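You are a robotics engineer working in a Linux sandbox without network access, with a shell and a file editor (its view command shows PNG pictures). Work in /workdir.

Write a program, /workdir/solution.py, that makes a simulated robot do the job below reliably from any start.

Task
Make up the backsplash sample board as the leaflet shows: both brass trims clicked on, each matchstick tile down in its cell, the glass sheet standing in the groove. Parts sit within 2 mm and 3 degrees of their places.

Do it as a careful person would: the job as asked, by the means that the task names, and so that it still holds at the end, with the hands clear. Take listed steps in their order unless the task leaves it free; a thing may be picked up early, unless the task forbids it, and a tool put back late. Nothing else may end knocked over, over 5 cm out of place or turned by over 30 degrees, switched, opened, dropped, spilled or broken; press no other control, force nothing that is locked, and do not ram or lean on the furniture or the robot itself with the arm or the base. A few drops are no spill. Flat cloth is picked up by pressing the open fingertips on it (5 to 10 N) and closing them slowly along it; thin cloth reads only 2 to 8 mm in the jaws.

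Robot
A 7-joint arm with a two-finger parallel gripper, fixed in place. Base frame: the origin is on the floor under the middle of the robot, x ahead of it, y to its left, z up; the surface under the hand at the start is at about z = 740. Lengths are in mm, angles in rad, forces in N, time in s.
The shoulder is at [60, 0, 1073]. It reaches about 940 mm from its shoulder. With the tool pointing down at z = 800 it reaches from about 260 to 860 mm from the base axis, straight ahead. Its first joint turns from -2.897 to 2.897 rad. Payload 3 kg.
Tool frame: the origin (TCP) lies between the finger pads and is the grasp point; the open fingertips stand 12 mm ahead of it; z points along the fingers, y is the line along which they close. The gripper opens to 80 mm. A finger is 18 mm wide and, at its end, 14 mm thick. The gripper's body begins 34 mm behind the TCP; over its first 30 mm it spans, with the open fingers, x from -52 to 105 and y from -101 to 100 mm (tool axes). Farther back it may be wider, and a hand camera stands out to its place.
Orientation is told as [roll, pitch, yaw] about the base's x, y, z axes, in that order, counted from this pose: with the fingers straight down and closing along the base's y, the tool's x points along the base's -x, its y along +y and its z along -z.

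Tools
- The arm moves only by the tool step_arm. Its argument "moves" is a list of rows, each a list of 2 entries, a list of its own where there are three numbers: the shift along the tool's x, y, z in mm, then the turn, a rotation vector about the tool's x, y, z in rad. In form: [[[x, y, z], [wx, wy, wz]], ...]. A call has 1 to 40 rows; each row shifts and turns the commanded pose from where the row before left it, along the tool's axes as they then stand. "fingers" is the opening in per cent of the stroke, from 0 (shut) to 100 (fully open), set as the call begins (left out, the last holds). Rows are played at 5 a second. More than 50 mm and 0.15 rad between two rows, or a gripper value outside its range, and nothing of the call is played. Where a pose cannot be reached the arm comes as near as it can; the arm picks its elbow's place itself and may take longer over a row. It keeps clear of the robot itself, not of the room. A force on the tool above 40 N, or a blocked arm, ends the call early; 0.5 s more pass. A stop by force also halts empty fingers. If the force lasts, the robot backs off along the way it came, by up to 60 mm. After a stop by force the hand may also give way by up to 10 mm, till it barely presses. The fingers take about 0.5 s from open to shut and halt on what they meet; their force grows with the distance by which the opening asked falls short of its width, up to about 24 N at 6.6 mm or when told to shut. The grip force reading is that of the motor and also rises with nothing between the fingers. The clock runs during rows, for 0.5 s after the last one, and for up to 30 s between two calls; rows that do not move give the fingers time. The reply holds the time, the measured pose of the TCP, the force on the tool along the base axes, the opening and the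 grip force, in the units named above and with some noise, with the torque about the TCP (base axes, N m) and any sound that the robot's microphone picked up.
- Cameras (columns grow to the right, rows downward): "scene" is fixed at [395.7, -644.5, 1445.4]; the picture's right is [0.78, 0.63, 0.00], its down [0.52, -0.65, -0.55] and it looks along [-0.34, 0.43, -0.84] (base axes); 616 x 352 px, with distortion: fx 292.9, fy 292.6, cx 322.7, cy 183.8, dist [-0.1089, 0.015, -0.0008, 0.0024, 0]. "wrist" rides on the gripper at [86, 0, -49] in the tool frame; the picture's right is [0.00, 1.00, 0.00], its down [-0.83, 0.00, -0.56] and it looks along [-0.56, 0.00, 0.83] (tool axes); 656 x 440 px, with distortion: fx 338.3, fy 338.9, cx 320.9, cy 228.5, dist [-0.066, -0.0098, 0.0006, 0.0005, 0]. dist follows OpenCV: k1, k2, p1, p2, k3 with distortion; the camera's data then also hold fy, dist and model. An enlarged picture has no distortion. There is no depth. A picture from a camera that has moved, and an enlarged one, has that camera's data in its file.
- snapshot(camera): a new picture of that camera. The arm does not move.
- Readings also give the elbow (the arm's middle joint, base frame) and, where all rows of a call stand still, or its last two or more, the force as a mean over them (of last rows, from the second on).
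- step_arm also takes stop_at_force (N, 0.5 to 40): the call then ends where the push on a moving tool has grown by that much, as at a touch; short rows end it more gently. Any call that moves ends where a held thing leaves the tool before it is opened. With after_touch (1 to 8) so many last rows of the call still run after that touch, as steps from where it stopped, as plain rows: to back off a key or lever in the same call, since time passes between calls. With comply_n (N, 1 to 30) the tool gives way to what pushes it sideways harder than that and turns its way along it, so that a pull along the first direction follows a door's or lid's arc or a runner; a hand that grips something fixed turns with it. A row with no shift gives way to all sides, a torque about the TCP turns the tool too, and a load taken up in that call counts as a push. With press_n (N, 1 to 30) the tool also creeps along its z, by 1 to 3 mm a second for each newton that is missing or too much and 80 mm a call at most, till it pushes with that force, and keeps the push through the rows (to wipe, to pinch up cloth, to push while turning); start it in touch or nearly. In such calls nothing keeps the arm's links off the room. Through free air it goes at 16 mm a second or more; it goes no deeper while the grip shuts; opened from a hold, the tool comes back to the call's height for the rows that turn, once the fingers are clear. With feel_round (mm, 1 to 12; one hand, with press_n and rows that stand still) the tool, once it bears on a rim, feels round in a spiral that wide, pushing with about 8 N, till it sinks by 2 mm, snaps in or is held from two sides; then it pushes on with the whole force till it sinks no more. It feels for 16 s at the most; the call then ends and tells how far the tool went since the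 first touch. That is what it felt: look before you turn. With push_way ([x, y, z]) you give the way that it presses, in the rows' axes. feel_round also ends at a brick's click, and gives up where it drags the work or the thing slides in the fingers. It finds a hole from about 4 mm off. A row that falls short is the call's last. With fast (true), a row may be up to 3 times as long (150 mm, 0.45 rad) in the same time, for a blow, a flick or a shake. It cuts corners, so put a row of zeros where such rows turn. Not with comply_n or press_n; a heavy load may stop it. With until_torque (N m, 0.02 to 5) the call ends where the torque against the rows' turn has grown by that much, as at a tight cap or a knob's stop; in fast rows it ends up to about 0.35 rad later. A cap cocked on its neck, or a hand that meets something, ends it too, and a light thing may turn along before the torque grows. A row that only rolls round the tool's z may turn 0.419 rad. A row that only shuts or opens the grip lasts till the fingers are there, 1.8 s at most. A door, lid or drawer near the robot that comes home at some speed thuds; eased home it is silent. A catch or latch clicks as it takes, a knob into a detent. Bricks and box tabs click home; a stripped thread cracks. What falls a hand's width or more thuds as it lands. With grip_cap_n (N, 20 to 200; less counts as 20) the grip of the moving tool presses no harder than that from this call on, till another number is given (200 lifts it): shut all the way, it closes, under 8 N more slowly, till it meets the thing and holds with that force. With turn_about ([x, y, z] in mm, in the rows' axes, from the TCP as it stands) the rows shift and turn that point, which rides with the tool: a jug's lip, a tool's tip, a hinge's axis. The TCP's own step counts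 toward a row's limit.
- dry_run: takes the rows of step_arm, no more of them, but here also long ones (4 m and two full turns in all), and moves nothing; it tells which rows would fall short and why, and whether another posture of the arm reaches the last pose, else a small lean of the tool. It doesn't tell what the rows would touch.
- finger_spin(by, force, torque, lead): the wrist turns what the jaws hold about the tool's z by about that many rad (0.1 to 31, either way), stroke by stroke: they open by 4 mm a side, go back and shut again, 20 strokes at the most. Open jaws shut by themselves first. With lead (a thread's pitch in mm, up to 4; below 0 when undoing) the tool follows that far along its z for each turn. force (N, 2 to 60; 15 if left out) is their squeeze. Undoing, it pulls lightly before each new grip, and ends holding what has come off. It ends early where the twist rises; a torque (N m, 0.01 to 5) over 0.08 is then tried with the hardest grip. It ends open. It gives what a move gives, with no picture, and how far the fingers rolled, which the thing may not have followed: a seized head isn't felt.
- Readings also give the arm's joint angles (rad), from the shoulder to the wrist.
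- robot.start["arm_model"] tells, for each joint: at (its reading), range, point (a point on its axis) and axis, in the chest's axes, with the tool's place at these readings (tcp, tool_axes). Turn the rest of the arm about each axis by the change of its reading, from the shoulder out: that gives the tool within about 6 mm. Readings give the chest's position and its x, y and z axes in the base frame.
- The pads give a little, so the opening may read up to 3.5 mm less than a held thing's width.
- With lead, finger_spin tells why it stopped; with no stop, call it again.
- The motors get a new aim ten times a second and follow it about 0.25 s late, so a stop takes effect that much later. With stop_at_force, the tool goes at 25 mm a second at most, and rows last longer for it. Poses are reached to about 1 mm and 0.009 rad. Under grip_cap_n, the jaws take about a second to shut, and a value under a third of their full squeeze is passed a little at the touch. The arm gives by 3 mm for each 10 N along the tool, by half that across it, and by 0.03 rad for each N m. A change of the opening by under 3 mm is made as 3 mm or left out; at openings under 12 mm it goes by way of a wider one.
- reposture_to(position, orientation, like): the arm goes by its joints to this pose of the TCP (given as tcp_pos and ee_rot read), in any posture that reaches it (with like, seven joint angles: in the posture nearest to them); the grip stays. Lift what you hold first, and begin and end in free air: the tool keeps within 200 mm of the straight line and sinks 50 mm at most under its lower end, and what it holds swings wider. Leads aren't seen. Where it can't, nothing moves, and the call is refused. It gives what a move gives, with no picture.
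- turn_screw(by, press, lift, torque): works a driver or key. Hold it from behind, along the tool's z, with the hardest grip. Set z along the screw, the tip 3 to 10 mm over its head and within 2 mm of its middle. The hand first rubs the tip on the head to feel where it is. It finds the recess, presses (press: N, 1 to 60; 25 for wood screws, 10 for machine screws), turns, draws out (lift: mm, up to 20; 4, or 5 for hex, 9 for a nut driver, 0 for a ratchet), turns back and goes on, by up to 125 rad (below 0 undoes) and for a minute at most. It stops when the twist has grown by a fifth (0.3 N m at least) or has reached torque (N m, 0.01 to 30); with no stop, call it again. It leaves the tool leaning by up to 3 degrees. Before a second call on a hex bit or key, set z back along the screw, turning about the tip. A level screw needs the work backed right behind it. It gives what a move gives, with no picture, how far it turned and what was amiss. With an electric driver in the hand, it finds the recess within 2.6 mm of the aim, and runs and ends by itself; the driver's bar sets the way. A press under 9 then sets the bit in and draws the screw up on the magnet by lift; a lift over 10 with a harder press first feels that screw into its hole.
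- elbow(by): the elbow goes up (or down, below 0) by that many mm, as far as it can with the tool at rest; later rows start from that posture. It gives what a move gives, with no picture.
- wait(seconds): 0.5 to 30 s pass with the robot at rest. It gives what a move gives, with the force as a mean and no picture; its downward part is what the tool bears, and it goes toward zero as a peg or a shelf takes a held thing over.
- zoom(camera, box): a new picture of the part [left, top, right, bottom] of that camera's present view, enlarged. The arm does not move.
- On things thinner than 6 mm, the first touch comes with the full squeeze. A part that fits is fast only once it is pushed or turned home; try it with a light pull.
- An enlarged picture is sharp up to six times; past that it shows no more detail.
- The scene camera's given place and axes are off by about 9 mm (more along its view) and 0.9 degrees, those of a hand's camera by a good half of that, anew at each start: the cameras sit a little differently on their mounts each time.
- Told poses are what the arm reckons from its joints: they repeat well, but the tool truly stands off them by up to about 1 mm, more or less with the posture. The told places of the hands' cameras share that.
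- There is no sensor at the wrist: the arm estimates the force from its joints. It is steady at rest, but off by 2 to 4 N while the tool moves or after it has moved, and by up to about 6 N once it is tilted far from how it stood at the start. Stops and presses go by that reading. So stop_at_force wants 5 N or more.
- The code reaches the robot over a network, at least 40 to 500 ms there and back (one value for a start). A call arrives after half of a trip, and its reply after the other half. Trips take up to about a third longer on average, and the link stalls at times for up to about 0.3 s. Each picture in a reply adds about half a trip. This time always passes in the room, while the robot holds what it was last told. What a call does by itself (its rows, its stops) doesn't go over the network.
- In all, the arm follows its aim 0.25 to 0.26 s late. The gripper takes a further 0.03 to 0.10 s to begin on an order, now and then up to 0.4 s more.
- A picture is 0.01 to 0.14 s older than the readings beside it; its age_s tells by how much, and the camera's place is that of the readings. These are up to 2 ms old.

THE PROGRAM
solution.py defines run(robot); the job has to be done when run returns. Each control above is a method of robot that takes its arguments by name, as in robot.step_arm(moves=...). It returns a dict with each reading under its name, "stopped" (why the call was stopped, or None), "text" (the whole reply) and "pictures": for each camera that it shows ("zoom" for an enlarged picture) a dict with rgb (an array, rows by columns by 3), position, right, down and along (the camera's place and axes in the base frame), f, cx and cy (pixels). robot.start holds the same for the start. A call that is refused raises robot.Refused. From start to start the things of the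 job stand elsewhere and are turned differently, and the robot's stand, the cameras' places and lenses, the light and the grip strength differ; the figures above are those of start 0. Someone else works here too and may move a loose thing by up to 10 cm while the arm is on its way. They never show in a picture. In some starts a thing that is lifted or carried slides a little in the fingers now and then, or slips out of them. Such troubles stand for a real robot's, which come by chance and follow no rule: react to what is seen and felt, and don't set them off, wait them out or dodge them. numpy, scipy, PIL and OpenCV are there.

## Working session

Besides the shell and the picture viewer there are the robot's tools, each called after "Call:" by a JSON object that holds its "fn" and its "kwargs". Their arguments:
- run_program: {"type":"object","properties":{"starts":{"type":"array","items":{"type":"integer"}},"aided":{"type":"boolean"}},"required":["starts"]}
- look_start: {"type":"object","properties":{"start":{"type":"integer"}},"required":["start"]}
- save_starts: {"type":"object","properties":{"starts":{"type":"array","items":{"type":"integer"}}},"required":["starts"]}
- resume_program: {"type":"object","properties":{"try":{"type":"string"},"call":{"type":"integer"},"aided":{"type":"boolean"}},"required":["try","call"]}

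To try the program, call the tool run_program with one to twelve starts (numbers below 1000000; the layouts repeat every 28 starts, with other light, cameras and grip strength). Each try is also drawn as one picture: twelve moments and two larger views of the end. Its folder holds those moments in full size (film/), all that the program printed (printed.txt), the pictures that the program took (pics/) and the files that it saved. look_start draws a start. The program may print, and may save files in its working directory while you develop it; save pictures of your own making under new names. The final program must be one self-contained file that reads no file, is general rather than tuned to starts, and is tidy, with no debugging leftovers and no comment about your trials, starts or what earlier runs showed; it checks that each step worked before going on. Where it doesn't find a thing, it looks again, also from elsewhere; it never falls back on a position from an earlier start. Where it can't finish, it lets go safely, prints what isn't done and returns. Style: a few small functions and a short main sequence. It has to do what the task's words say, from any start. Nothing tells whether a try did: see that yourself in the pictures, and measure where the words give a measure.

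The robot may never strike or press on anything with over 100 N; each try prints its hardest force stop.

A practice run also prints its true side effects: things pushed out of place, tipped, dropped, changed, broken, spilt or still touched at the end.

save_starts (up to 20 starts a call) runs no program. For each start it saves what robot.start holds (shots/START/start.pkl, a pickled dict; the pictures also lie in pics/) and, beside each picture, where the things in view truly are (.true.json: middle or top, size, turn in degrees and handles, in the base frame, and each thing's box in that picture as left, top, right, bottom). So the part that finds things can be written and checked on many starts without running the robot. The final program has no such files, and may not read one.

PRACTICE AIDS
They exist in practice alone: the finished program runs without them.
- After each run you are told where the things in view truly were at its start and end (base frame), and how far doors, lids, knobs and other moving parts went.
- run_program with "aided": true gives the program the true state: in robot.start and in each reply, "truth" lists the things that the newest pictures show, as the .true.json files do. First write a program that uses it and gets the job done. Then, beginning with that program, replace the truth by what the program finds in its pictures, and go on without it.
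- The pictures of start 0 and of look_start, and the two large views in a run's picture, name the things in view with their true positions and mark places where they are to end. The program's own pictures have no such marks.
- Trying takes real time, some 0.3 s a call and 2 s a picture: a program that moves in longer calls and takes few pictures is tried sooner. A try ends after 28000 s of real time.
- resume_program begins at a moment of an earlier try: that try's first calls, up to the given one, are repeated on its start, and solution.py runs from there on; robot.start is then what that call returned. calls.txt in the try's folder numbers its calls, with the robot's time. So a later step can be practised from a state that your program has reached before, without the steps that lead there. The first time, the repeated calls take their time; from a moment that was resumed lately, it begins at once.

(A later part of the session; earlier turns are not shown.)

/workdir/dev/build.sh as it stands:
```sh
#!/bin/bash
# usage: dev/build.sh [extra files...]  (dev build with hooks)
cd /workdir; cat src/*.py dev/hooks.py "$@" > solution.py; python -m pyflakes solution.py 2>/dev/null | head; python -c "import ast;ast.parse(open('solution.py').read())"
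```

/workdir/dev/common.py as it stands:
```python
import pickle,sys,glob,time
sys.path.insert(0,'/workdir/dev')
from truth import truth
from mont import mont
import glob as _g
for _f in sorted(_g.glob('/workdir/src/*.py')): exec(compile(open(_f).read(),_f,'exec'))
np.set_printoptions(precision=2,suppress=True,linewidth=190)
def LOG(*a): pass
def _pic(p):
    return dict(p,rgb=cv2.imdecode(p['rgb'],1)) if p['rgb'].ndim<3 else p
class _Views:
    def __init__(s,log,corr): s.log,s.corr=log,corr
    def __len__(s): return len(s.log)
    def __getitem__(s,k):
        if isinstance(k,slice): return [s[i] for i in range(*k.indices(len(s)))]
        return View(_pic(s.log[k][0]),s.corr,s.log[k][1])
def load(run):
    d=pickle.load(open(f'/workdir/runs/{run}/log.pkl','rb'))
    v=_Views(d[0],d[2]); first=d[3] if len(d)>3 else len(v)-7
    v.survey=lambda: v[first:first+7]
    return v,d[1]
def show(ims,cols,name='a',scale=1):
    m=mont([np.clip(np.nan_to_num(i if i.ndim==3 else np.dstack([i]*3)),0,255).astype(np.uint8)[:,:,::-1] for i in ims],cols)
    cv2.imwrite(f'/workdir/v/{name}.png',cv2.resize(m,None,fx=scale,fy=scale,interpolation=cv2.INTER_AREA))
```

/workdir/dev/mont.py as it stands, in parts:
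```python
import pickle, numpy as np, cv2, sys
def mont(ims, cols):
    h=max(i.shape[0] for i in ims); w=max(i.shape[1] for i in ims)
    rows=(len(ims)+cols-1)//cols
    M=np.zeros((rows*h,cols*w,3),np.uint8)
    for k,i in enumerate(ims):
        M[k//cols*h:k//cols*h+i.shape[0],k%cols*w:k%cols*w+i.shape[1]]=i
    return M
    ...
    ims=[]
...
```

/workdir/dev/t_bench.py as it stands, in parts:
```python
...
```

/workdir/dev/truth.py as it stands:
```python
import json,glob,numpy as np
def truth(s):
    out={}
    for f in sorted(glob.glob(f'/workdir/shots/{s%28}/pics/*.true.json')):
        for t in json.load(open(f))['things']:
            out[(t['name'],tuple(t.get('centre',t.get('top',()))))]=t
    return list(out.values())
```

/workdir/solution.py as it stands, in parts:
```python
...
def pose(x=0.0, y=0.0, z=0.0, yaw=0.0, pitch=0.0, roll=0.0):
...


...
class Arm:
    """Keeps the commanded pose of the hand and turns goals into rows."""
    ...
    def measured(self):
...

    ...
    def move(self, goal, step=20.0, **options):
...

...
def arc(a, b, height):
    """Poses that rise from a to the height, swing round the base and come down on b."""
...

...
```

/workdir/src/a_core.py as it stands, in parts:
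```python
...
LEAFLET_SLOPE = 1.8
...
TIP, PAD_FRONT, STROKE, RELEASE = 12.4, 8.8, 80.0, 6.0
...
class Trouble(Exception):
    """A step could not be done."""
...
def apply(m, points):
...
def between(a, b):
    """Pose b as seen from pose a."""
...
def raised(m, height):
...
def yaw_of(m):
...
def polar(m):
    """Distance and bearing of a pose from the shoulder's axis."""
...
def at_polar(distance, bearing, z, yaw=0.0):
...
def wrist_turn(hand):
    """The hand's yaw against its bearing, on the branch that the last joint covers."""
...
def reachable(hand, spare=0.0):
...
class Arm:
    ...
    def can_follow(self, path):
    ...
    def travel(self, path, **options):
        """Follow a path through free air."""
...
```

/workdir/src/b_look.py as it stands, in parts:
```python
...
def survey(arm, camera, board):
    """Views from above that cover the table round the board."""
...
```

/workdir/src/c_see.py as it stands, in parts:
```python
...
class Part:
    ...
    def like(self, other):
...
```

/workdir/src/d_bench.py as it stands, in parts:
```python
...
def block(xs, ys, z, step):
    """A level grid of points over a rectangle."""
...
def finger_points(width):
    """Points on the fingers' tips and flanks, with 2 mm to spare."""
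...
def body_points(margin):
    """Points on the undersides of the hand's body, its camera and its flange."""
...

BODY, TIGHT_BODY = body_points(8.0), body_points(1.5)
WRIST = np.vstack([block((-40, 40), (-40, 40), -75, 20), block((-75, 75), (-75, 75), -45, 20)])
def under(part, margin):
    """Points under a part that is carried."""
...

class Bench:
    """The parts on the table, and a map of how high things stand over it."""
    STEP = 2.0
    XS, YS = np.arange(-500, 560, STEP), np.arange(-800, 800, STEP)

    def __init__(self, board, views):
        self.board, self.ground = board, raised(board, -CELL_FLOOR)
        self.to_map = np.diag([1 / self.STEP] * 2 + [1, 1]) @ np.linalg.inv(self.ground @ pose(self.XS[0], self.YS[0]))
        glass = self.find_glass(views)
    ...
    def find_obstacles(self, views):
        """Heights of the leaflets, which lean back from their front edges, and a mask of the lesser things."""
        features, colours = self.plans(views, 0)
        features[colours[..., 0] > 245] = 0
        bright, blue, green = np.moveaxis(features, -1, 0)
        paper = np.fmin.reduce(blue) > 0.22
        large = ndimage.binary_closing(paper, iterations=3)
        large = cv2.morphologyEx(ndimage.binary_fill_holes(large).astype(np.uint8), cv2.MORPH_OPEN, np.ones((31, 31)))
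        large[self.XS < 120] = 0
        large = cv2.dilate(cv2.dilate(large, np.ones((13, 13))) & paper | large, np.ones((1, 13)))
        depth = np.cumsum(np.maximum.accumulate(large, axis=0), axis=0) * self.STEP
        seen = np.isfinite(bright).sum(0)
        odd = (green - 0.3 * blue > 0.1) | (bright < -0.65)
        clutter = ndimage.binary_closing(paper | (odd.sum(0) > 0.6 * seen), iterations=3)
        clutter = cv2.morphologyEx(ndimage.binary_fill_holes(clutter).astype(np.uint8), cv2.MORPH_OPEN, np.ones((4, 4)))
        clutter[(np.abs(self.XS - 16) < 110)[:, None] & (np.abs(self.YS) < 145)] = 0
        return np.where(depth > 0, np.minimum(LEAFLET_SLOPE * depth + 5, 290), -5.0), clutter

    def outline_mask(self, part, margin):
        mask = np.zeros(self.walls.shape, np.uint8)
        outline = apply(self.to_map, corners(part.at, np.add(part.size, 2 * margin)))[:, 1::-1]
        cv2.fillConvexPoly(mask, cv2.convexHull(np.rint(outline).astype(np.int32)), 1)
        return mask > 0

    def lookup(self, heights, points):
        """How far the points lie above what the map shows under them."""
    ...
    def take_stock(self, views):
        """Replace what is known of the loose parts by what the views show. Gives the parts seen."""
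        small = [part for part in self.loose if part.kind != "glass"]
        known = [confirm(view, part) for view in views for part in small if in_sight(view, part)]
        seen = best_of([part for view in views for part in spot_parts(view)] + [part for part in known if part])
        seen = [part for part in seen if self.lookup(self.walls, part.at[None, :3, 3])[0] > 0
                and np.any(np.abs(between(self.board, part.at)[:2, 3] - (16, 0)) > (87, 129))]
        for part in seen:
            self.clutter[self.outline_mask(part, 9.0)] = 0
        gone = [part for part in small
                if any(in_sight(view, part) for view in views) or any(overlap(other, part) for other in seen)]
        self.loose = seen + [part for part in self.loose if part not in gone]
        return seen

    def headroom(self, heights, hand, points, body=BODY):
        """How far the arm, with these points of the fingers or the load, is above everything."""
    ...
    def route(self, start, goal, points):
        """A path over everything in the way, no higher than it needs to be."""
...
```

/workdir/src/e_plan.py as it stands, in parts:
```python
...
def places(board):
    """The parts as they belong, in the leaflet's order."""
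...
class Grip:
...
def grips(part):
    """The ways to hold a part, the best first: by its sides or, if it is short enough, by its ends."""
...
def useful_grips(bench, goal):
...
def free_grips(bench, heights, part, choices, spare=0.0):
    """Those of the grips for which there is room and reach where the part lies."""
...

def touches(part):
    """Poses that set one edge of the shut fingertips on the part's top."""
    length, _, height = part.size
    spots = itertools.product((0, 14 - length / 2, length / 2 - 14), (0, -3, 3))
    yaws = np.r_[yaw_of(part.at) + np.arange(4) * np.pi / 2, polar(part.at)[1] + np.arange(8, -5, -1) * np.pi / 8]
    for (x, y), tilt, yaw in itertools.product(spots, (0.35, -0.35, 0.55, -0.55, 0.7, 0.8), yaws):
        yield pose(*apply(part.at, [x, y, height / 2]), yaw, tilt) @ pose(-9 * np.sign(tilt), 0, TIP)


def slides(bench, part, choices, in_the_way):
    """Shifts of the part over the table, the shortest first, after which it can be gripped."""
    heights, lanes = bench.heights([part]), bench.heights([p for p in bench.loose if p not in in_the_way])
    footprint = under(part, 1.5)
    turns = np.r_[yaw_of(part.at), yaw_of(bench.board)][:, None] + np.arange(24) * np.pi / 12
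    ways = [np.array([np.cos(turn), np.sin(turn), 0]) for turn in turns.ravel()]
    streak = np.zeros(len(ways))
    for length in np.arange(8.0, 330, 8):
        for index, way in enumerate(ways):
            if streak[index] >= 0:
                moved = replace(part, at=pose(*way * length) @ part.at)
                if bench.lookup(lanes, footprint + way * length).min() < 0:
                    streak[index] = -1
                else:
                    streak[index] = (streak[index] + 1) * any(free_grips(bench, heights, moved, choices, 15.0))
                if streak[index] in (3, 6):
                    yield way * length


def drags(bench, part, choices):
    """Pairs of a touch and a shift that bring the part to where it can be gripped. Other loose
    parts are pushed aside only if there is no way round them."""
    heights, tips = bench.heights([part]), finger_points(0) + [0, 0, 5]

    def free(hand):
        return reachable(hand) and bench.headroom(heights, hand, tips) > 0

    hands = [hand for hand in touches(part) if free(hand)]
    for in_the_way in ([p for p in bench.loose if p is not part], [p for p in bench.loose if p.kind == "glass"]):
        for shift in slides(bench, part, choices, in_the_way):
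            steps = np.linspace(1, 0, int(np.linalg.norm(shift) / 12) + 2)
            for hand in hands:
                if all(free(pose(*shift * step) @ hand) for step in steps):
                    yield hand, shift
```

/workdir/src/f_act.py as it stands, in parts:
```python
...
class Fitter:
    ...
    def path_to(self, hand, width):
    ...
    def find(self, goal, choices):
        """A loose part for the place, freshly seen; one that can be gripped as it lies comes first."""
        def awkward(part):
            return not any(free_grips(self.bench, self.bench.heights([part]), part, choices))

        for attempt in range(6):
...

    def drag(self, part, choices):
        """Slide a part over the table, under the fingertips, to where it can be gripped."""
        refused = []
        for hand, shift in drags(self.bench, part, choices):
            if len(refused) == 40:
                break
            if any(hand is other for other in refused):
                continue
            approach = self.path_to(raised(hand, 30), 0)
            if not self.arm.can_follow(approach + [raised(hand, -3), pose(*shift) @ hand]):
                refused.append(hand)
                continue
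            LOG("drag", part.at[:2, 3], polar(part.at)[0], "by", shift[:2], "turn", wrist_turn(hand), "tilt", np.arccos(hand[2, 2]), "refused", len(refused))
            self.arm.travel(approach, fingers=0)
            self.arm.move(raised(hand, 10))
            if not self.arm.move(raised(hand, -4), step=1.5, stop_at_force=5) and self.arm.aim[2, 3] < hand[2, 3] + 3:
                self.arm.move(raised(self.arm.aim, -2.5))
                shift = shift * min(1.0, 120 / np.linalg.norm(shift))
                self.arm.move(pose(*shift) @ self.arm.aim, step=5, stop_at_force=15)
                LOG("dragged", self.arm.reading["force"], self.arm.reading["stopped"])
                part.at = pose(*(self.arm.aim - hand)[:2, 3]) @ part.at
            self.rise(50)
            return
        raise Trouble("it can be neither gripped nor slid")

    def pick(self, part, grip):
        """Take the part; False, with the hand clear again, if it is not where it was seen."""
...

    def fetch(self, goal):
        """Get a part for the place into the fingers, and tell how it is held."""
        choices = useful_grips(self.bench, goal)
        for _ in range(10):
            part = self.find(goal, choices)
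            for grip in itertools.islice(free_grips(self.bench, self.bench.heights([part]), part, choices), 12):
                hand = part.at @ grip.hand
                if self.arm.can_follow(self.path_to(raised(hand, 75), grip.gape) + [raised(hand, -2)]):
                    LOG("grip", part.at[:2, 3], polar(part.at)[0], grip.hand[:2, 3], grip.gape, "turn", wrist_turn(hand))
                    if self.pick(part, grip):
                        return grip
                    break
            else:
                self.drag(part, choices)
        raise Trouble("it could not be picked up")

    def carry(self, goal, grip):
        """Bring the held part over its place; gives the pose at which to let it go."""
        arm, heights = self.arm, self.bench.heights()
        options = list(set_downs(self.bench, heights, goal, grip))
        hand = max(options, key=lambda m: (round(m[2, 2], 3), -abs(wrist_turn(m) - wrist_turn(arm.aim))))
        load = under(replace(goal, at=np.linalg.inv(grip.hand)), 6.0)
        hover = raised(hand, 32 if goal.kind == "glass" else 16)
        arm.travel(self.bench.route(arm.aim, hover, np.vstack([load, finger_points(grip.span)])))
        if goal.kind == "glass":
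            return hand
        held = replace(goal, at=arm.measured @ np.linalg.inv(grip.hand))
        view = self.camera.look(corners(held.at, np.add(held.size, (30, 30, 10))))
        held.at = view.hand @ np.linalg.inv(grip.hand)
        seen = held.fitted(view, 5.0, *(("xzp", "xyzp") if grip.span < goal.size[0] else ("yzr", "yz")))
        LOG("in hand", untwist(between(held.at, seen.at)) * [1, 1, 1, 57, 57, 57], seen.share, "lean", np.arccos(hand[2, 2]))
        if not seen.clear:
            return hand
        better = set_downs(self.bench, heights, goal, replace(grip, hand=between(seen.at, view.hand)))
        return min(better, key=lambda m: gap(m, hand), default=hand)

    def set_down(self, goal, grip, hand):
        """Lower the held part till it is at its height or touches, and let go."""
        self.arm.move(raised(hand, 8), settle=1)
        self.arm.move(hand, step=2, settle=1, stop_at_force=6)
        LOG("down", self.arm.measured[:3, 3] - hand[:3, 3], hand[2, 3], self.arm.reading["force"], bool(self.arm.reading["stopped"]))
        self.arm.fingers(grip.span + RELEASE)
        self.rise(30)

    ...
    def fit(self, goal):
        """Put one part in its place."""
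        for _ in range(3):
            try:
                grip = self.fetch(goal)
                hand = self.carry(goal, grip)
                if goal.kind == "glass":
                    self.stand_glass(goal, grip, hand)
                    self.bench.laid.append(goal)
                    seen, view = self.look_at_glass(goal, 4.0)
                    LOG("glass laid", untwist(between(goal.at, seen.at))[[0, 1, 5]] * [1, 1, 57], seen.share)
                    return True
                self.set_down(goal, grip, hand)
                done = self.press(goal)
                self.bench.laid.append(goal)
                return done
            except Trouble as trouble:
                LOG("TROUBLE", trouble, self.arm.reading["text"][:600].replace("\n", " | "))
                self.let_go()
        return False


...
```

```bash
cd /workdir; python - <<'E'
p='src/e_plan.py'; s=open(p).read()
s=s.replace('(0.35, -0.35, 0.55, -0.55, 0.7, 0.8)','(0.35, -0.35, 0.18, -0.18, 0.55, -0.55, 0.7, 0.8)')
s=s.replace('''def slides(bench, part, choices, in_the_way):
    """Shifts of the part over the table, the shortest first, after which it can be gripped."""
''','''def slides(bench, part, in_the_way):
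    """Shifts of the part over the table, the shortest first, after which it can be gripped."""
    choices = [grip for grip in grips(part) if grip.gape > grip.span + 10 and abs(grip.hand[0, 3]) < 20]
''')
s=s.replace('def drags(bench, part, choices):','def drags(bench, part):').replace('slides(bench, part, choices, in_the_way)','slides(bench, part, in_the_way)')
s=s.replace('''def touches(part):''','''def layovers(bench, part, grip, choices):
    """Poses of the hand that lay the part on a clear spot, where one of the chosen grips is free."""
    heights = bench.heights([part])
    spots = [at_polar(distance, polar(bench.board)[1] + turn, part.at[2, 3], yaw) for distance, turn, yaw
             in itertools.product(range(360, 680, 30), np.arange(-0.7, 0.8, 0.07), np.arange(4) * np.pi / 2)]
    for spot in sorted(spots, key=lambda m: np.linalg.norm((m - part.at)[:2, 3])):
        moved = replace(part, at=spot)
        if (bench.lookup(heights, raised_points(under(moved, 14.0), 14)).min() > 0
                and all(any(free_grips(bench, heights, moved, some, 20.0)) for some in ([grip], choices[:2]))):
            yield raised(spot @ grip.hand, 0.5)


def touches(part):''').replace('raised_points(under(moved, 14.0), 14)','under(moved, 14.0) + [0, 0, 14]')
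open(p,'w').write(s)
p='src/f_act.py'; s=open(p).read()
s=s.replace('def drag(self, part, choices):','def drag(self, part):').replace('drags(self.bench, part, choices)','drags(self.bench, part)')
a=s.index('    def fetch(self, goal):'); b=s.index('    def carry(')
s=s[:a]+'''    def first_grip(self, part, choices):
        """The first of the grips that is free and that the arm can get to, or None."""
        for grip in itertools.islice(free_grips(self.bench, self.bench.heights([part]), part, choices), 12):
            hand = part.at @ grip.hand
            if self.arm.can_follow(self.path_to(raised(hand, 75), grip.gape) + [raised(hand, -2)]):
                LOG("grip", part.at[:2, 3], polar(part.at)[0], grip.hand[:2, 3], grip.span, grip.gape, "turn", wrist_turn(hand))
                return grip

    def bring(self, part, grip, hand):
        load = under(replace(part, at=np.linalg.inv(grip.hand)), 6.0)
        self.arm.travel(self.bench.route(self.arm.aim, hand, np.vstack([load, finger_points(grip.span)])))

    def lay_over(self, part, grip, choices):
        """Lay the held part down where it can be taken in a better way."""
        hand = next(layovers(self.bench, part, grip, choices), part.at @ grip.hand)
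        LOG("layover", hand[:2, 3])
        self.bring(part, grip, raised(hand, 16))
        self.set_down(grip, hand)
        self.bench.loose.append(replace(part, at=hand @ np.linalg.inv(grip.hand)))

    def fetch(self, goal):
        """Get a part for the place into the fingers, and tell how it is held."""
        choices = useful_grips(self.bench, goal)
        for _ in range(10):
            part = self.find(goal, choices)
            useful = self.first_grip(part, choices)
            grip = useful or self.first_grip(part, grips(part))
            if grip is None:
                self.drag(part)
            elif self.pick(part, grip):
                if useful:
                    return grip
                self.lay_over(part, grip, choices)
        raise Trouble("it could not be picked up")

'''+s[b:]
s=s.replace('''        load = under(replace(goal, at=np.linalg.inv(grip.hand)), 6.0)
        hover = raised(hand, 32 if goal.kind == "glass" else 16)
        arm.travel(self.bench.route(arm.aim, hover, np.vstack([load, finger_points(grip.span)])))
''','''        self.bring(goal, grip, raised(hand, 32 if goal.kind == "glass" else 16))
''')
s=s.replace('def set_down(self, goal, grip, hand):','def set_down(self, grip, hand):').replace('self.set_down(goal, grip, hand)','self.set_down(grip, hand)')
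s=s.replace('''            return not any(free_grips(self.bench, self.bench.heights([part]), part, choices))
''','''            heights = self.bench.heights([part])
            return [not any(free_grips(self.bench, heights, part, some)) for some in (choices, grips(part))]
''')
open(p,'w').write(s)
E
cat > dev/t_plan.py <<'E'
exec(open('/workdir/dev/common.py').read())
for run in sys.argv[1:]:
    views,board=load(run); b=Bench(board,views.survey()); out=[]
    for k,goal in enumerate(places(board)):
        t=time.time(); ch=useful_grips(b,goal)
        c=[p for p in b.loose if p.like(goal)]
        if not c or not ch: out.append(f'{k}:MISSING {len(ch)}'); continue
        aw=lambda p:[not any(free_grips(b,b.heights([p]),p,s)) for s in (ch,grips(p))]
        p=min(c,key=aw)
        if aw(p)[1]:
            d=next(drags(b,p),None)
            out.append(f'{k}:{p.kind}{p.size[0]:.0f} r{polar(p.at)[0]:.0f} '+('NONE' if d is None else f'd{np.linalg.norm(d[1]):.0f} t{np.arccos(d[0][2,2]):.2f}'))
        elif aw(p)[0]:
            h=next(layovers(b,p,next(free_grips(b,b.heights([p]),p,grips(p))),ch),None); out.append(f'{k}:lay '+('NONE' if h is None else ''))
        b.loose.remove(p); b.laid.append(goal)
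    print(run,'; '.join(out))
E
python dev/t_plan.py 010_start0 010_start4 010_start11 010_start19
```

```text
010_start0 3:white48 r707 NONE; 13:teal100 r705 d40 t0.18; 14:blue100 r592 d32 t0.35; 15:white48 r686 d32 t0.35
010_start4 1:brass114 r661 d48 t0.18; 8:teal74 r589 d72 t0.35; 15:white48 r813 d48 t0.35; 17:blue48 r225 d80 t0.35
010_start11 1:brass114 r836 d64 t0.35; 11:white74 r858 d88 t0.35; 13:teal100 r861 d88 t0.55; 14:blue100 r702 d80 t0.35; 15:white48 r842 NONE; 17:blue48 r841 d72 t0.55
010_start19 1:brass114 r793 d24 t0.35; 2:lay ; 8:teal74 r884 d120 t0.70; 14:blue100 r718 d208 t0.18; 15:white48 r741 d40 t0.35; 16:grey100 r816 d64 t0.18
```

```bash
cd /workdir; cat > /tmp/t.py <<'E'
exec(open('/workdir/dev/common.py').read())
ims=[]
for run,K in (('010_start0',3),('010_start11',15)):
    views,board=load(run); b=Bench(board,views.survey())
    for k,goal in enumerate(places(board)):
        ch=useful_grips(b,goal); c=[p for p in b.loose if p.like(goal)]
        aw=lambda p:[not any(free_grips(b,b.heights([p]),p,s)) for s in (ch,grips(p))]
        p=min(c,key=aw)
        if k==K: break
        b.loose.remove(p); b.laid.append(goal)
    for p in c:
        H=b.heights([p]); tips=finger_points(0)+[0,0,5]
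        hands=[h for h in touches(p) if reachable(h) and b.headroom(H,h,tips)>0]
        sl=list(slides(b,p,[q for q in b.loose if q.kind=='glass']))
        print(run,between(board,p.at)[:2,3],len(hands),len(sl),[(board[:3,:3].T@s)[:2].round() for s in sl[:5]], next(drags(b,p),[0,None])[1])
    H=b.heights(); im=np.dstack([np.clip(H*8+40,0,255),np.clip(H*2.5+12,0,255),np.clip(H,0,255)])[::-1,::-1]
    ims.append(cv2.resize(im[80:380,330:700],None,fx=1.5,fy=1.5))
show(ims,2)
E
python /tmp/t.py
```

```text
010_start0 [ 172.67 -127.17] 0 12 [array([-35., 131.]), array([  35., -131.]), array([-41., 155.]), array([-23., 166.]), array([ -0., 168.])] None
010_start0 [ 109.67 -266.28] 71 72 [array([ 12., -30.]), array([ 16., -28.]), array([ 24., -32.]), array([ 32., -24.]), array([ 37., -15.])] [ 12.14 -29.61   0.  ]
010_start11 [ 148.47 -288.62] 0 20 [array([-88.,  -1.]), array([-85., -24.]), array([-88.,   0.]), array([-85., -23.]), array([-112.,   -1.])] None
```

View /workdir/v/a.png

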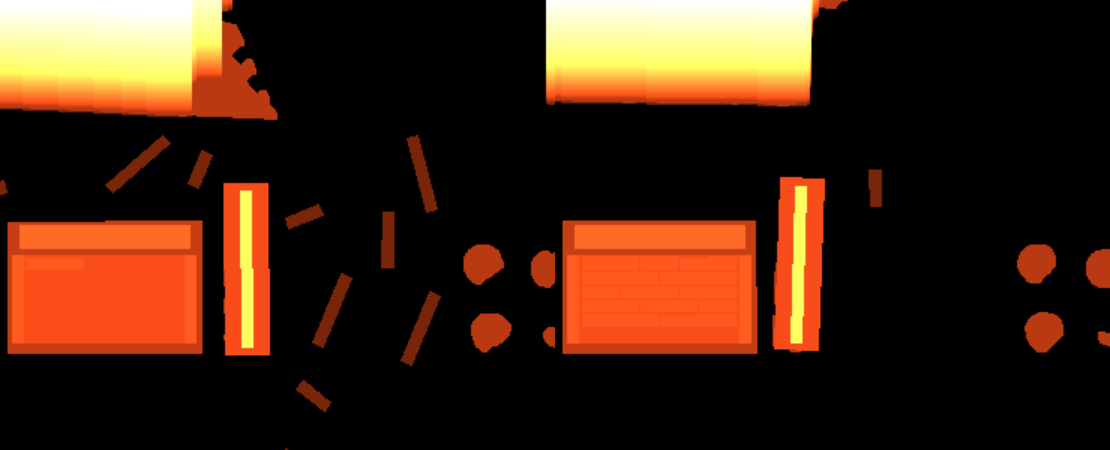

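```bash
cd /workdir; cat > dev/exp4.py <<'E'

def run(robot):
    arm=Arm(robot); r=np.radians
    print([np.round(j['range'],2) for j in robot.start['arm_model']['joints']] if 'joints' in robot.start['arm_model'] else str(robot.start['arm_model'])[:300])
    def probe(tag,x,ds,yaw):
        out=[]
        for d in ds:
            g=pose(x,-193.7-d,815,yaw)
            arm.travel(arc(arm.aim,g,860 if not out else 815),fingers=0)
            low=782 if d<48 and 490<x<750 else 767
            hit=not arm.move(raised(g,low-815),step=3,stop_at_force=5)
            out.append('%d:%s%.0f'%(d,'' if hit else '>',838-arm.measured[2,2+1]))
            arm.move(g)
        print(tag,*out)
    probe('back',621,(60,52,46,40,35,30,25),-np.pi/2*-1)
    probe('back end',621-100-62,(46,40,35,30,25),np.pi/2)
    probe('cam',621,(112,104,95,80,60,45),-np.pi/2)
    probe('cam end',621-100-62,(46,40,35,30,25),-np.pi/2)
    probe('cam side',621-100-48,(55,45,35,25,15),np.pi)
    probe('side',600,(104,100,96,92),0)
E
cat src/*.py dev/exp4.py > solution.py
```

```text
(no output)
```

Call:
{"fn": "run_program", "kwargs": {"starts": [0]}}

```text
start 0: the program ran to its end; ended at 276 s after 97 calls; force stops 0; side effects: none; picture: runs/015_start0/film.png
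truly, at the start (base frame, mm): medium matchstick tile middle [451.0, 246.0, 745.0], turned 81.0 degrees; short matchstick tile middle [690.0, -265.0, 745.0], turned 112.0 degrees; medium matchstick tile middle [722.0, 166.0, 745.0], turned 106.0 degrees; long matchstick tile middle [541.0, -422.0, 745.0], turned -23.0 degrees; long matchstick tile middle [361.0, 382.0, 745.0], turned 173.0 degrees; short matchstick tile middle [620.0, 216.0, 745.0], turned -143.0 degrees; medium matchstick tile middle [661.0, -379.0, 745.0], turned -1.0 degrees; medium matchstick tile middle [362.0, -273.0, 745.0], turned -108.0 degrees; medium matchstick tile middle [539.0, 200.0, 745.0], turned -171.0 degrees; medium matchstick tile middle [547.0, 418.0, 745.0], turned 162.0 degrees; short matchstick tile middle [427.0, 163.0, 745.0], turned 16.0 degrees; long matchstick tile middle [761.0, -44.0, 745.0], turned -49.0 degrees; long matchstick tile middle [565.0, -303.0, 745.0], turned -22.0 degrees; short matchstick tile middle [753.0, -127.0, 745.0], turned -21.0 degrees; long matchstick tile middle [749.0, -424.0, 745.0], turned 15.0 degrees; short matchstick tile middle [453.0, -278.0, 745.0], turned 51.0 degrees
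truly, at the end (base frame, mm): medium matchstick tile middle [451.0, 246.0, 745.0], turned 81.0 degrees; short matchstick tile middle [690.0, -265.0, 745.0], turned 112.0 degrees; long matchstick tile middle [541.0, -422.0, 745.0], turned -23.0 degrees; long matchstick tile middle [361.0, 382.0, 745.0], turned 173.0 degrees; short matchstick tile middle [620.0, 216.0, 745.0], turned -143.0 degrees; medium matchstick tile middle [661.0, -379.0, 745.0], turned -1.0 degrees; medium matchstick tile middle [362.0, -273.0, 745.0], turned -108.0 degrees; medium matchstick tile middle [539.0, 200.0, 745.0], turned -171.0 degrees; medium matchstick tile middle [547.0, 418.0, 745.0], turned 162.0 degrees; short matchstick tile middle [427.0, 163.0, 745.0], turned 16.0 degrees; long matchstick tile middle [565.0, -303.0, 745.0], turned -22.0 degrees; short matchstick tile middle [753.0, -127.0, 745.0], turned -21.0 degrees; long matchstick tile middle [749.0, -424.0, 745.0], turned 15.0 degrees; short matchstick tile middle [453.0, -278.0, 745.0], turned 51.0 degrees; glass sheet middle [621.0, -188.0, 793.0], turned 1.0 degrees; edge trim middle [441.0, 54.0, 746.0], turned -148.0 degrees
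{'at': [0.25395, -0.62064, 0.00367, 2.64871, 0.00314, 1.11265, 0.25639], 'range': [[-2.86234, 2.86234], [-1.72788, 1.72788], [-2.86234, 2.86234], [0.10472, 3.03687], [-2.86234, 2.86234], [-0.57596, 3.12414], [-3.64774, 2.07694]], 'point': [[60.0, 0.0, 0.0], [60.0, 0.0, 0.0], [-117.9, -46.2, 257.1], 
back 60:>71 52:>71 46:45 40:45 35:45 30:45 25:>56
back end 46:>70 40:>69 35:>69 30:>71 25:>70
cam 112:>70 104:>70 95:60 80:53 60:>70 45:>56
cam end 46:>70 40:>70 35:>70 30:>68 25:>70
cam side 55:>71 45:>69 35:>69 25:>71 15:>71
side 104:>70 100:>69 96:>70 92:41
```

```bash
cd /workdir; ls runs/015_start0/film; python -c "
import cv2,glob,sys
sys.path.insert(0,'dev')
from mont import mont
f=sorted(glob.glob('runs/015_start0/film/*.png')); i=cv2.imread(f[0]); print(i.shape)
m=mont([cv2.imread(f[k]) for k in (2,4,5,7,8,9)],3); s=1500/m.shape[1]; cv2.imwrite('v/a.png',cv2.resize(m,None,fx=s,fy=s,interpolation=cv2.INTER_AREA))"
```

```text
00_0s.png
01_18s.png
02_37s.png
03_56s.png
04_77s.png
05_102s.png
06_115s.png
07_138s.png
08_163s.png
09_199s.png
10_238s.png
11_276s.png
(400, 640, 3)
```

View /workdir/v/a.png

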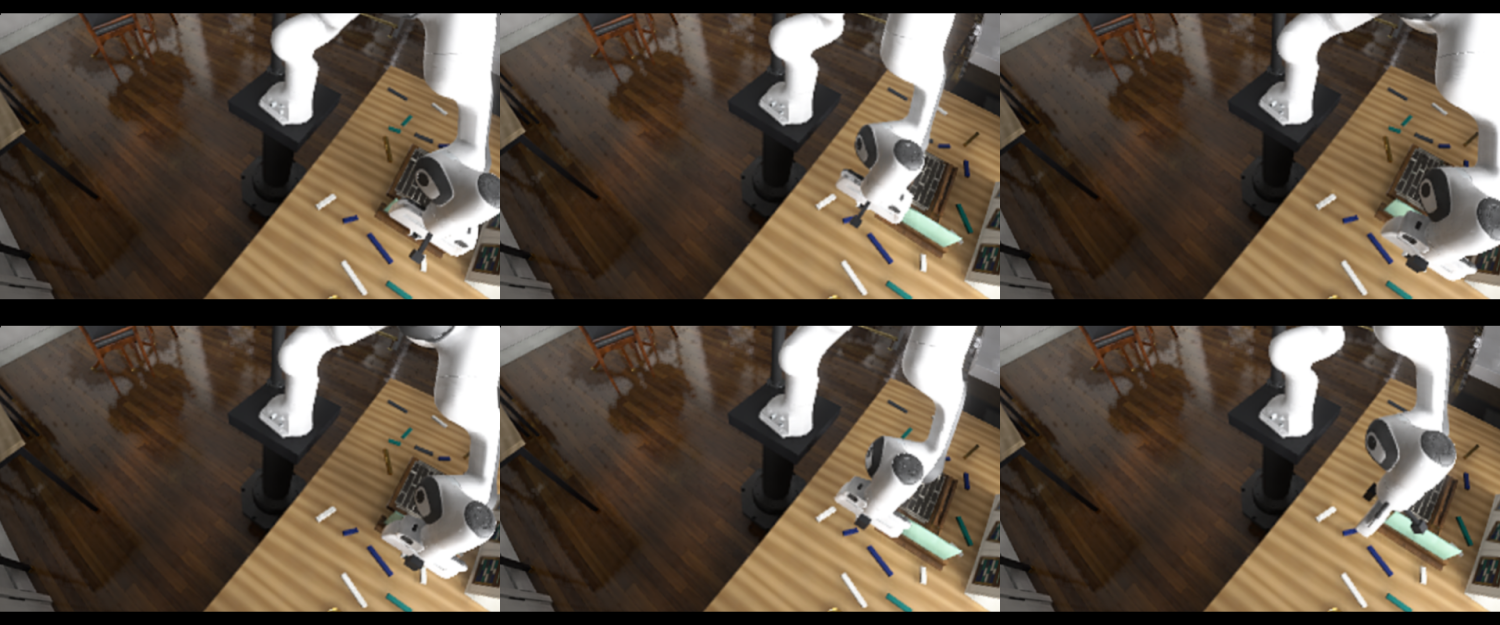

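```bash
cd /workdir; python - <<'E'
p='src/d_bench.py'; s=open(p).read()
a=s.index('    tiers = '); b=s.index('BODY, TIGHT_BODY')
s=s[:a]+'''    tiers = ((-27, 27, 100, 34), (27, 52, 40, 45), (-106, -65, 25, 48), (-34, 34, 104, 70), (-110, 52, 40, 72),
             (-85, 85, 60, 103))
    return np.vstack([block((back - margin, front + margin), (-side - margin, side + margin), z - margin, max(12, z / 4))
                      for back, front, side, z in tiers])


'''+s[b:]
s=s.replace('body_points(8.0)','body_points(7.0)')
a=s.index('        paper = np.fmin'); b=s.index('    def outline_mask')
s=s[:a]+'''        odd = (green - 0.3 * blue > 0.1) | (bright < -0.65)
        clutter = (np.fmin.reduce(blue) > 0.22) | (odd.sum(0) > 0.6 * np.isfinite(bright).sum(0))
        clutter[(np.abs(self.XS - 16) < 110)[:, None] & (np.abs(self.YS) < 145)] = False
        clutter = ndimage.binary_fill_holes(ndimage.binary_closing(clutter, iterations=3))
        wide = wider_than(clutter & (self.XS > 120)[:, None], 13)
        large = ndimage.binary_propagation(wider_than(wide, 31), mask=wide)
        large = ndimage.binary_dilation(large, np.ones((1, 17)))
        depth = np.cumsum(np.maximum.accumulate(large, axis=0), axis=0) * self.STEP
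        return np.where(depth > 0, np.minimum(LEAFLET_SLOPE * depth + 5, 290), -5.0), wider_than(clutter, 4)

'''+s[b:]
s=s.replace('''class Bench:''','''def wider_than(mask, count):
    return cv2.morphologyEx(mask.astype(np.uint8), cv2.MORPH_OPEN, np.ones((count, count))) > 0


class Bench:''')
s=s.replace('self.clutter[self.outline_mask(part, 9.0)] = 0','self.clutter[self.outline_mask(part, 9.0)] = False')
open(p,'w').write(s)
p='src/e_plan.py'; s=open(p).read()
a=s.index('def touches(part):'); b=s.index('def slides')
s=s[:a]+'''def touches(part):
    """Poses that set an edge or a corner of the shut fingertips on the part's top, the plainest first."""
    length, _, height = part.size
    spots = list(itertools.product((0, 8 - length / 2, length / 2 - 8), (0, -3, 3)))
    yaws = np.r_[yaw_of(part.at) + np.arange(4) * np.pi / 2, polar(part.at)[1] + np.arange(8, -5, -1) * np.pi / 8]
    tilts = (0.35, -0.35, 0.18, -0.18, 0.55, -0.55, 0.7, 0.8)
    for roll, (x, y), tilt, yaw in itertools.product((0, 0.22, -0.22), spots, tilts, yaws):
        yield pose(*apply(part.at, [x, y, height / 2]), yaw, tilt, roll) @ pose(-9 * np.sign(tilt), 13 * np.sign(roll), TIP)


'''+s[b:]
s=s.replace('''    hands = [hand for hand in touches(part) if free(hand)]
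''','''    hands = [hand for hand in touches(part) if free(hand)]
    hands = hands[:60] + hands[60::len(hands) // 150 + 1]
''')
open(p,'w').write(s)
E
sed -i 's/views=views\[-7:\] if.*$/views=views.survey()/' dev/t_bench.py; sed -i 's/^show(ims,2)/show(ims,2 if len(ims)<5 else 4,scale=.7 if len(ims)<5 else .5)/' dev/t_bench.py; python dev/t_bench.py; time python dev/t_plan.py 010_start0 010_start4 010_start11 010_start19
```

```text
010_start0 5.4 0.01 glass [ 623.24 -190.55  793.  ] 0.3 0.89 missing {} extra {('grey', 48.0): 1, ('glass', 200.0): 1}
010_start4 4.6 0.01 glass [ 563.75 -180.04  793.  ] 0.3 1.00 missing {} extra {('glass', 200.0): 1}
010_start11 4.0 0.01 glass [682.49 348.63 793.  ] 43.2 1.00 missing {} extra {('glass', 200.0): 1}
010_start19 4.9 0.01 glass [679.14 -97.86 793.  ] -4.2 0.89 missing {} extra {('glass', 200.0): 1}
010_start0 3:lay ; 14:blue100 r592 d24 t0.35; 15:white48 r707 d72 t0.28
010_start4 1:brass114 r661 d48 t0.35; 8:teal74 r589 d72 t0.35; 15:white48 r813 d48 t0.35; 17:blue48 r225 d80 t0.35
010_start11 1:brass114 r836 d64 t0.35; 11:white74 r858 d88 t0.55; 13:teal100 r861 d88 t0.55; 14:blue100 r702 d80 t0.35; 15:white48 r842 d88 t0.59; 17:blue48 r841 d72 t0.35
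010_start19 1:brass114 r793 d24 t0.35; 8:teal74 r884 d120 t0.70; 14:blue100 r718 d184 t0.35; 16:grey100 r816 d56 t0.18
real	0m29.958s
user	0m43.964s
sys	0m1.053s
```

View /workdir/v/a.png

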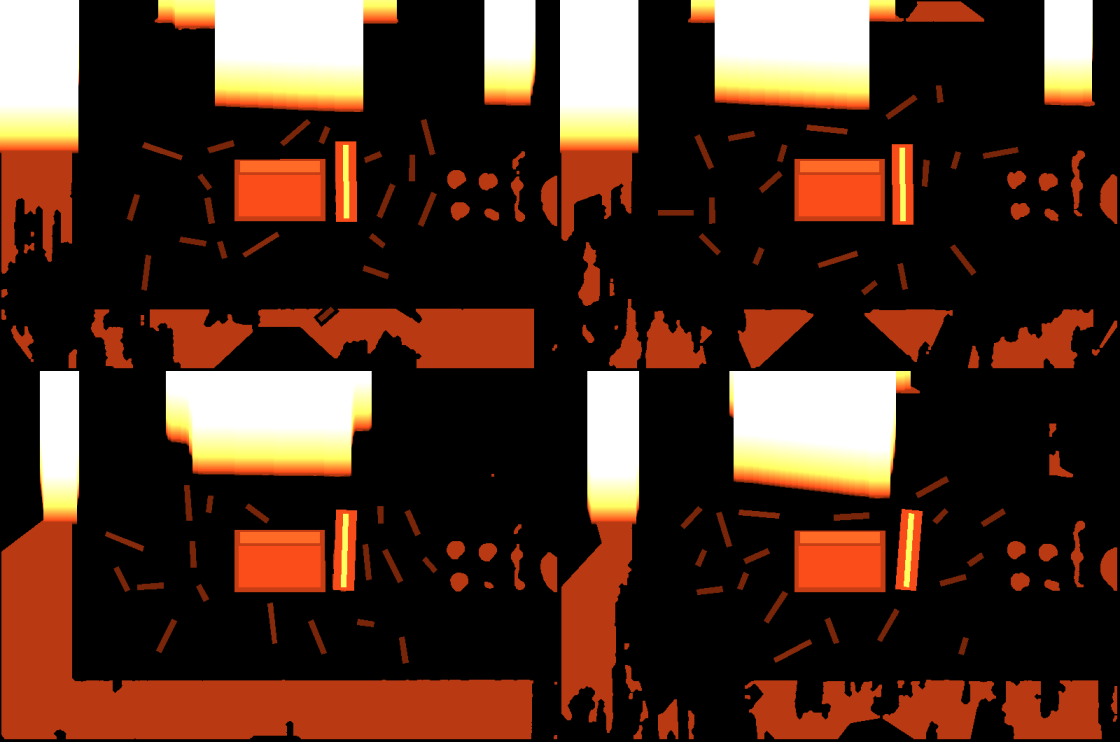

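```bash
cd /workdir; dev/build.sh
```

```text
(no output)
```

Call:
{"fn": "run_program", "kwargs": {"starts": [0]}}

```text
start 0: the program ran to its end; ended at 1159 s after 514 calls; force stops 0; side effects: none; picture: runs/016_start0/film.png
truly, at the start (base frame, mm): medium matchstick tile middle [451.0, 246.0, 745.0], turned 81.0 degrees; short matchstick tile middle [690.0, -265.0, 745.0], turned 112.0 degrees; medium matchstick tile middle [722.0, 166.0, 745.0], turned 106.0 degrees; long matchstick tile middle [541.0, -422.0, 745.0], turned -23.0 degrees; long matchstick tile middle [361.0, 382.0, 745.0], turned 173.0 degrees; short matchstick tile middle [620.0, 216.0, 745.0], turned -143.0 degrees; medium matchstick tile middle [661.0, -379.0, 745.0], turned -1.0 degrees; medium matchstick tile middle [362.0, -273.0, 745.0], turned -108.0 degrees; medium matchstick tile middle [539.0, 200.0, 745.0], turned -171.0 degrees; medium matchstick tile middle [547.0, 418.0, 745.0], turned 162.0 degrees; short matchstick tile middle [427.0, 163.0, 745.0], turned 16.0 degrees; long matchstick tile middle [761.0, -44.0, 745.0], turned -49.0 degrees; long matchstick tile middle [565.0, -303.0, 745.0], turned -22.0 degrees; short matchstick tile middle [753.0, -127.0, 745.0], turned -21.0 degrees; long matchstick tile middle [749.0, -424.0, 745.0], turned 15.0 degrees; short matchstick tile middle [453.0, -278.0, 745.0], turned 51.0 degrees
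truly, at the end (base frame, mm): medium matchstick tile middle [592.0, 13.0, 766.0], turned 90.0 degrees; short matchstick tile middle [630.0, 0.0, 766.0], turned -90.0 degrees; medium matchstick tile middle [630.0, -65.0, 766.0], turned 90.0 degrees; long matchstick tile middle [611.0, 52.0, 766.0], turned 90.0 degrees; long matchstick tile middle [535.0, 0.0, 766.0], turned 90.0 degrees; short matchstick tile middle [534.0, -80.0, 768.0], turned -91.0 degrees; medium matchstick tile middle [629.0, 65.0, 766.0], turned 91.0 degrees; medium matchstick tile middle [572.0, -13.0, 766.0], turned -90.0 degrees; medium matchstick tile middle [573.0, 65.0, 766.0], turned 90.0 degrees; medium matchstick tile middle [592.0, -65.0, 766.0], turned 90.0 degrees; short matchstick tile middle [573.0, -78.0, 766.0], turned -90.0 degrees; long matchstick tile middle [554.0, 52.0, 766.0], turned -90.0 degrees; long matchstick tile middle [554.0, -52.0, 766.0], turned 90.0 degrees; short matchstick tile middle [534.0, 78.0, 766.0], turned -90.0 degrees; long matchstick tile middle [611.0, -48.0, 769.0], turned -90.0 degrees; short matchstick tile middle [591.0, 78.0, 766.0], turned 90.0 degrees
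solution.py:1069: RuntimeWarning: invalid value encountered in arccos
  LOG("in hand", untwist(between(held.at, seen.at)) * [1, 1, 1, 57, 57, 57], seen.share, "lean", np.arccos(hand[2, 2]))
Not done: 6 grey
Not done: 9 white
Not done: 17 blue
Not done: 18 glass
```

```bash
cd /workdir; grep -v "  view" runs/016_start0/log.txt | cut -c1-190 | head -150
```

```text
cal 0.93 [587.76  -5.07 756.09]
cal 0.92 [579.33  -5.71 756.74]
cal 0.97 [579.41  -5.78 756.66]
cal 0.99 [588.85   4.64 756.14]
cal 0.94 [588.44   4.17 755.89]
cal 1.0 [580.8    6.4  756.14]
SURVEY
board [583.23  -0.03] -0.17 20
===== 0 brass 114.5 call 30
grip [710.58 334.18] 731.38 [0. 0.] 13.8 27.8 turn 0.77
hover (array([-1.04,  1.58, -0.01]), np.float64(1.0))
gripped 13.8 13.2 24.3
in hand [ 1.22 -0.11 -3.41 -0.   -1.83  0.  ] 0.98 lean nan
down [ 0.31 -0.06 -0.13] 783.94 [1.5, 0.1, 0.8] False
laid [ 0.95  0.22 -0.34] 0.96 0.89 [ 5.04 -0.77  0.05]
  EVENT 49 115.2 snap stopped in row 9: the force on the tool changed by as much as was asked; the commanded pose now lies on the row's line, as far along as the tool got [583.7, 114.8, 785.
pressed 0.06 [-1.8, 0.1, 5.9] 1
===== 1 brass 114.5 call 50
grip [440.84  54.07] 384.66 [0. 0.] 13.8 27.8 turn -1.15
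hover (array([-0.27,  0.61, -0.14]), np.float64(0.96))
gripped 13.8 13.0 23.8
in hand [ 1.09  0.15 -0.71  0.   -0.18 -0.  ] 1.0 lean 0.25
down [0.39 0.07 0.62] 784.22 [2.1, -1.3, 1.4] False
laid [0.42 0.47 0.16] 0.81 0.87 [ 4.67 -0.8   0.06]
  EVENT 69 154.7 snap None [582.3, -114.4, 785.4] 0.0
pressed 0.13 [-7.0, 2.7, 24.9] 1
===== 2 teal 74.0 call 70
grip [451.32 246.86] 462.68 [0. 0.] 74.0 80.0 turn 2.41
hover (array([-0.1 , -0.79,  0.09]), np.float64(0.71))
gripped 74.0 0.0 18.7
pick failed None
grip [ 663.64 -379.68] 713.12 [0. 0.] 74.0 80.0 turn 2.12
hover (array([-1.58, -0.02,  0.08]), np.float64(0.87))
gripped 74.0 73.1 23.8
in hand [ 0.    1.89 -0.77 -3.08  0.   -0.  ] 0.96 lean nan
down [ 0.9   0.19 -0.04] 785.98 [0.2, 0.3, 0.9] False
laid [0.22 0.09 0.65] 0.87 0.71 [4.25 1.53 1.14]
pressed -0.03 [-0.1, 0.2, 3.5] 0
===== 3 white 48.0 call 104
grip [ 692.07 -265.64] 685.62 [ 8. -0.] 15.0 29.0 turn 2.36
hover (array([-0.86, -0.55, -0.17]), np.float64(0.74))
gripped 15.0 14.1 24.4
layover [ 599.74 -393.58]
down [ 0.52 -0.34  0.11] 757.4 [0.8, 0.0, 2.5] False
grip [ 594.5 -389.5] 661.36 [0. 0.] 48.0 62.0 turn 1.57
hover (array([-0.96, -0.08,  0.48]), np.float64(0.96))
gripped 48.0 47.0 23.7
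in hand [ 0.    1.35 -1.12 -2.38 -0.   -0.  ] 1.0 lean nan
down [ 0.4  -0.28 -0.19] 784.29 [0.7, 0.0, 0.5] False
laid [-0.13 -0.73  0.02] 0.85 0.62 [ 5.47 -0.02  0.  ]
pressed 0.41 [-0.1, 0.3, 2.4] 0
===== 4 blue 74.0 call 138
grip [723.5  165.77] 683.9 [0. 0.] 74.0 80.0 turn 0.04
hover (array([-0.94, -0.54, -0.37]), np.float64(0.65))
gripped 74.0 73.1 23.7
in hand [ 0.    1.23 -1.36 -1.54 -0.   -0.  ] 1.0 lean nan
down [ 0.33 -0.14 -0.12] 785.89 [0.4, 0.1, 1.0] False
laid [ 0.45 -0.16  0.73] 0.69 0.75 [ 4.43  0.92 -0.04]
pressed -0.56 [-0.2, -0.6, 3.8] 0
===== 5 white 100.0 call 158
grip [ 543.14 -422.64] 641.91 [0. 0.] 15.0 29.0 turn 0.32
hover (array([-0.75,  0.24,  0.09]), np.float64(0.89))
gripped 15.0 14.1 24.0
in hand [-0.37 -0.02 -1.55  0.   -0.22  0.  ] 0.87 lean nan
down [-0.53 -0.22 -0.38] 784.04 [-0.6, -0.3, 1.8] False
laid [-0.61  0.28 -0.05] 1.0 0.85 [ 5.5  -0.02  0.01]
pressed -0.08 [-0.2, -0.2, 3.1] 0
===== 6 grey 100.0 call 178
grip [ 749.94 -425.36] 810.53 [-26.   0.] 15.0 29.0 turn 0.85
hover (array([ 0.26,  1.09, -0.93]), np.float64(0.87))
gripped 15.0 14.1 24.2
in hand [ 2.71 -0.14 -0.99  0.   -2.85 -0.  ] 1.0 lean nan
down [-0.25  0.3  -0.7 ] 784.53 [-0.3, -0.1, 1.3] False
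laid [ 2.05 -0.71 -0.05] 0.87 0.37 [4.56 0.1  0.02]
pressed 2.53 [1.4, -0.2, 2.3] 0
===== 7 blue 48.0 call 198
grip [ 453.99 -278.92] 482.73 [0. 0.] 15.0 29.0 turn 1.5
hover (array([-0.11,  0.18,  0.01]), np.float64(0.83))
gripped 15.0 14.1 24.0
in hand [ 1.21 -0.07 -1.43  0.    0.03  0.  ] 1.0 lean nan
down [-0.4  -0.18 -0.07] 784.01 [0.5, -0.8, 2.1] False
laid [ 0.39  1.03 -0.08] 0.91 0.7 [4.1  1.18 0.02]
pressed 0.02 [-0.1, -0.6, 2.7] 0
===== 8 teal 74.0 call 218
survey again 0
grip [502.95 249.55] 508.4 [0. 0.] 15.0 29.0 turn 0.82
hover (array([-0.09,  0.68,  0.11]), np.float64(1.0))
gripped 15.0 14.1 23.9
in hand [ 0.91  0.01 -1.28 -0.    0.16  0.  ] 0.96 lean nan
down [0.48 0.09 0.26] 784.03 [0.9, -0.6, 1.9] False
laid [-0.51  0.04 -0.04] 1.0 1.0 [4.47 1.48 1.1 ]
pressed -0.12 [-0.6, -1.5, 3.7] 0
===== 9 white 74.0 call 252
grip [548.32 418.83] 643.33 [0. 0.] 15.0 29.0 turn -1.02
hover (array([-0.95, -0.2 ,  0.04]), np.float64(1.0))
gripped 15.0 14.1 23.7
in hand [ 1.07  0.12 -0.46  0.    0.12  0.  ] 1.0 lean nan
down [-0.81 -0.33  1.55] 784.02 [-1.2, -0.2, 3.8] False
laid [ 0.81 -0.16 -0.05] 1.0 0.87 [5.57 0.   0.  ]
pressed 1.74 [0.5, -1.0, 3.0] 0
===== 10 grey 74.0 call 272
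grip [539.8  200.92] 520.17 [0. 0.] 15.0 29.0 turn -0.24
hover (array([-0.03, -0.  ,  0.19]), np.float64(0.87))
gripped 15.0 14.1 23.6
in hand [ 0.89  0.02 -1.4  -0.   -0.05 -0.  ] 0.96 lean nan
down [-0.    0.53 -0.18] 784.01 [1.0, -1.0, 2.2] False
laid [ 0.86 -0.04 -0.03] 1.0 0.87 [4.45 0.1  0.01]
pressed -0.08 [-0.3, -0.2, 3.6] 0
===== 11 white 74.0 call 293
grip [ 363.22 -273.49] 408.33 [0. 0.] 15.0 29.0 turn 1.98
hover (array([-0.7 , -0.21, -0.01]), np.float64(0.98))
gripped 15.0 14.1 23.6
in hand [ 0.73  0.09 -0.32 -0.    0.82 -0.  ] 0.96 lean nan
down [0.12 0.35 0.24] 784.16 [0.8, -0.8, 0.8] False
laid [-0.38  0.32 -0.11] 1.0 1.0 [ 5.55 -0.02  0.  ]
pressed -0.12 [0.0, 0.9, 1.6] 0
===== 12 teal 48.0 call 313
grip [426.61 162.42] 400.98 [0. 0.] 15.0 29.0 turn -0.14
hover (array([ 1.4 ,  0.4 , -0.22]), np.float64(0.87))
gripped 15.0 14.1 24.2
in hand [ 2.28 -0.13 -2.8   0.   -0.89  0.  ] 1.0 lean nan
down [ 0.54 -0.24  0.13] 784.17 [0.4, 0.1, 2.0] False
laid [ 0.98 -0.68 -0.01] 1.0 0.63 [4.37 1.18 0.88]
pressed -0.3 [0.5, -0.2, 2.0] 0
===== 13 teal 100.0 call 333
grip [763.62 -44.12] 705.0 [-26.   0.] 15.0 29.0 turn -0.83
hover (array([-1.21, -0.34,  0.2 ]), np.float64(0.87))
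gripped 15.0 14.1 24.0
in hand [ 1.38  0.04 -4.78 -0.    5.83 -0.  ] 0.97 lean nan
down [0.22 0.61 0.67] 785.06 [1.5, -0.8, 0.8] False
laid [ 0.51 -0.1   0.44] 0.87 0.74 [4.48 1.19 0.89]
pressed -0.6 [-0.7, -0.1, 1.7] 0
===== 14 blue 100.0 call 354
drag [ 566.41 -303.58] 590.43 by [ -3.84 -31.77] turn -1.42 tilt 0.35 refused 0
dragged [1.8, 3.8, 10.2] None
grip [ 563.44 -334.86] 604.64 [0. 0.] 15.0 29.0 turn 0.21
hover (array([0.05, 0.65, 0.04]), np.float64(0.87))
gripped 15.0 14.1 24.2
in hand [ 0.59 -0.06 -1.62 -0.   -0.63 -0.  ] 1.0 lean nan
down [-0.1   0.15  0.25] 784.12 [1.0, -1.1, 1.7] False
laid [-0.3   0.19 -0.08] 1.0 1.0 [4.36 1.12 0.  ]
pressed 0.1 [-0.7, -0.7, 2.9] 0
===== 15 white 48.0 call 385
drag [ 755.37 -127.36] 706.94 by [ 7.6 71.6] turn 0.43 tilt 0.28 refused 0
dragged [2.2, -2.1, 0.9] None
drag [ 756.73 -119.84] 706.96 by [ 7.53 63.56] turn 0.4 tilt 0.18 refused 0
dragged [1.6, -2.6, 2.0] None
drag [762.14 -86.44] 707.44 by [18.97 25.77] turn 0.39 tilt 0.18 refused 0
dragged [-0.8, -3.5, 6.6] None
grip [777.1  -69.08] 720.42 [-8.  0.] 15.0 29.0 turn -0.28
```

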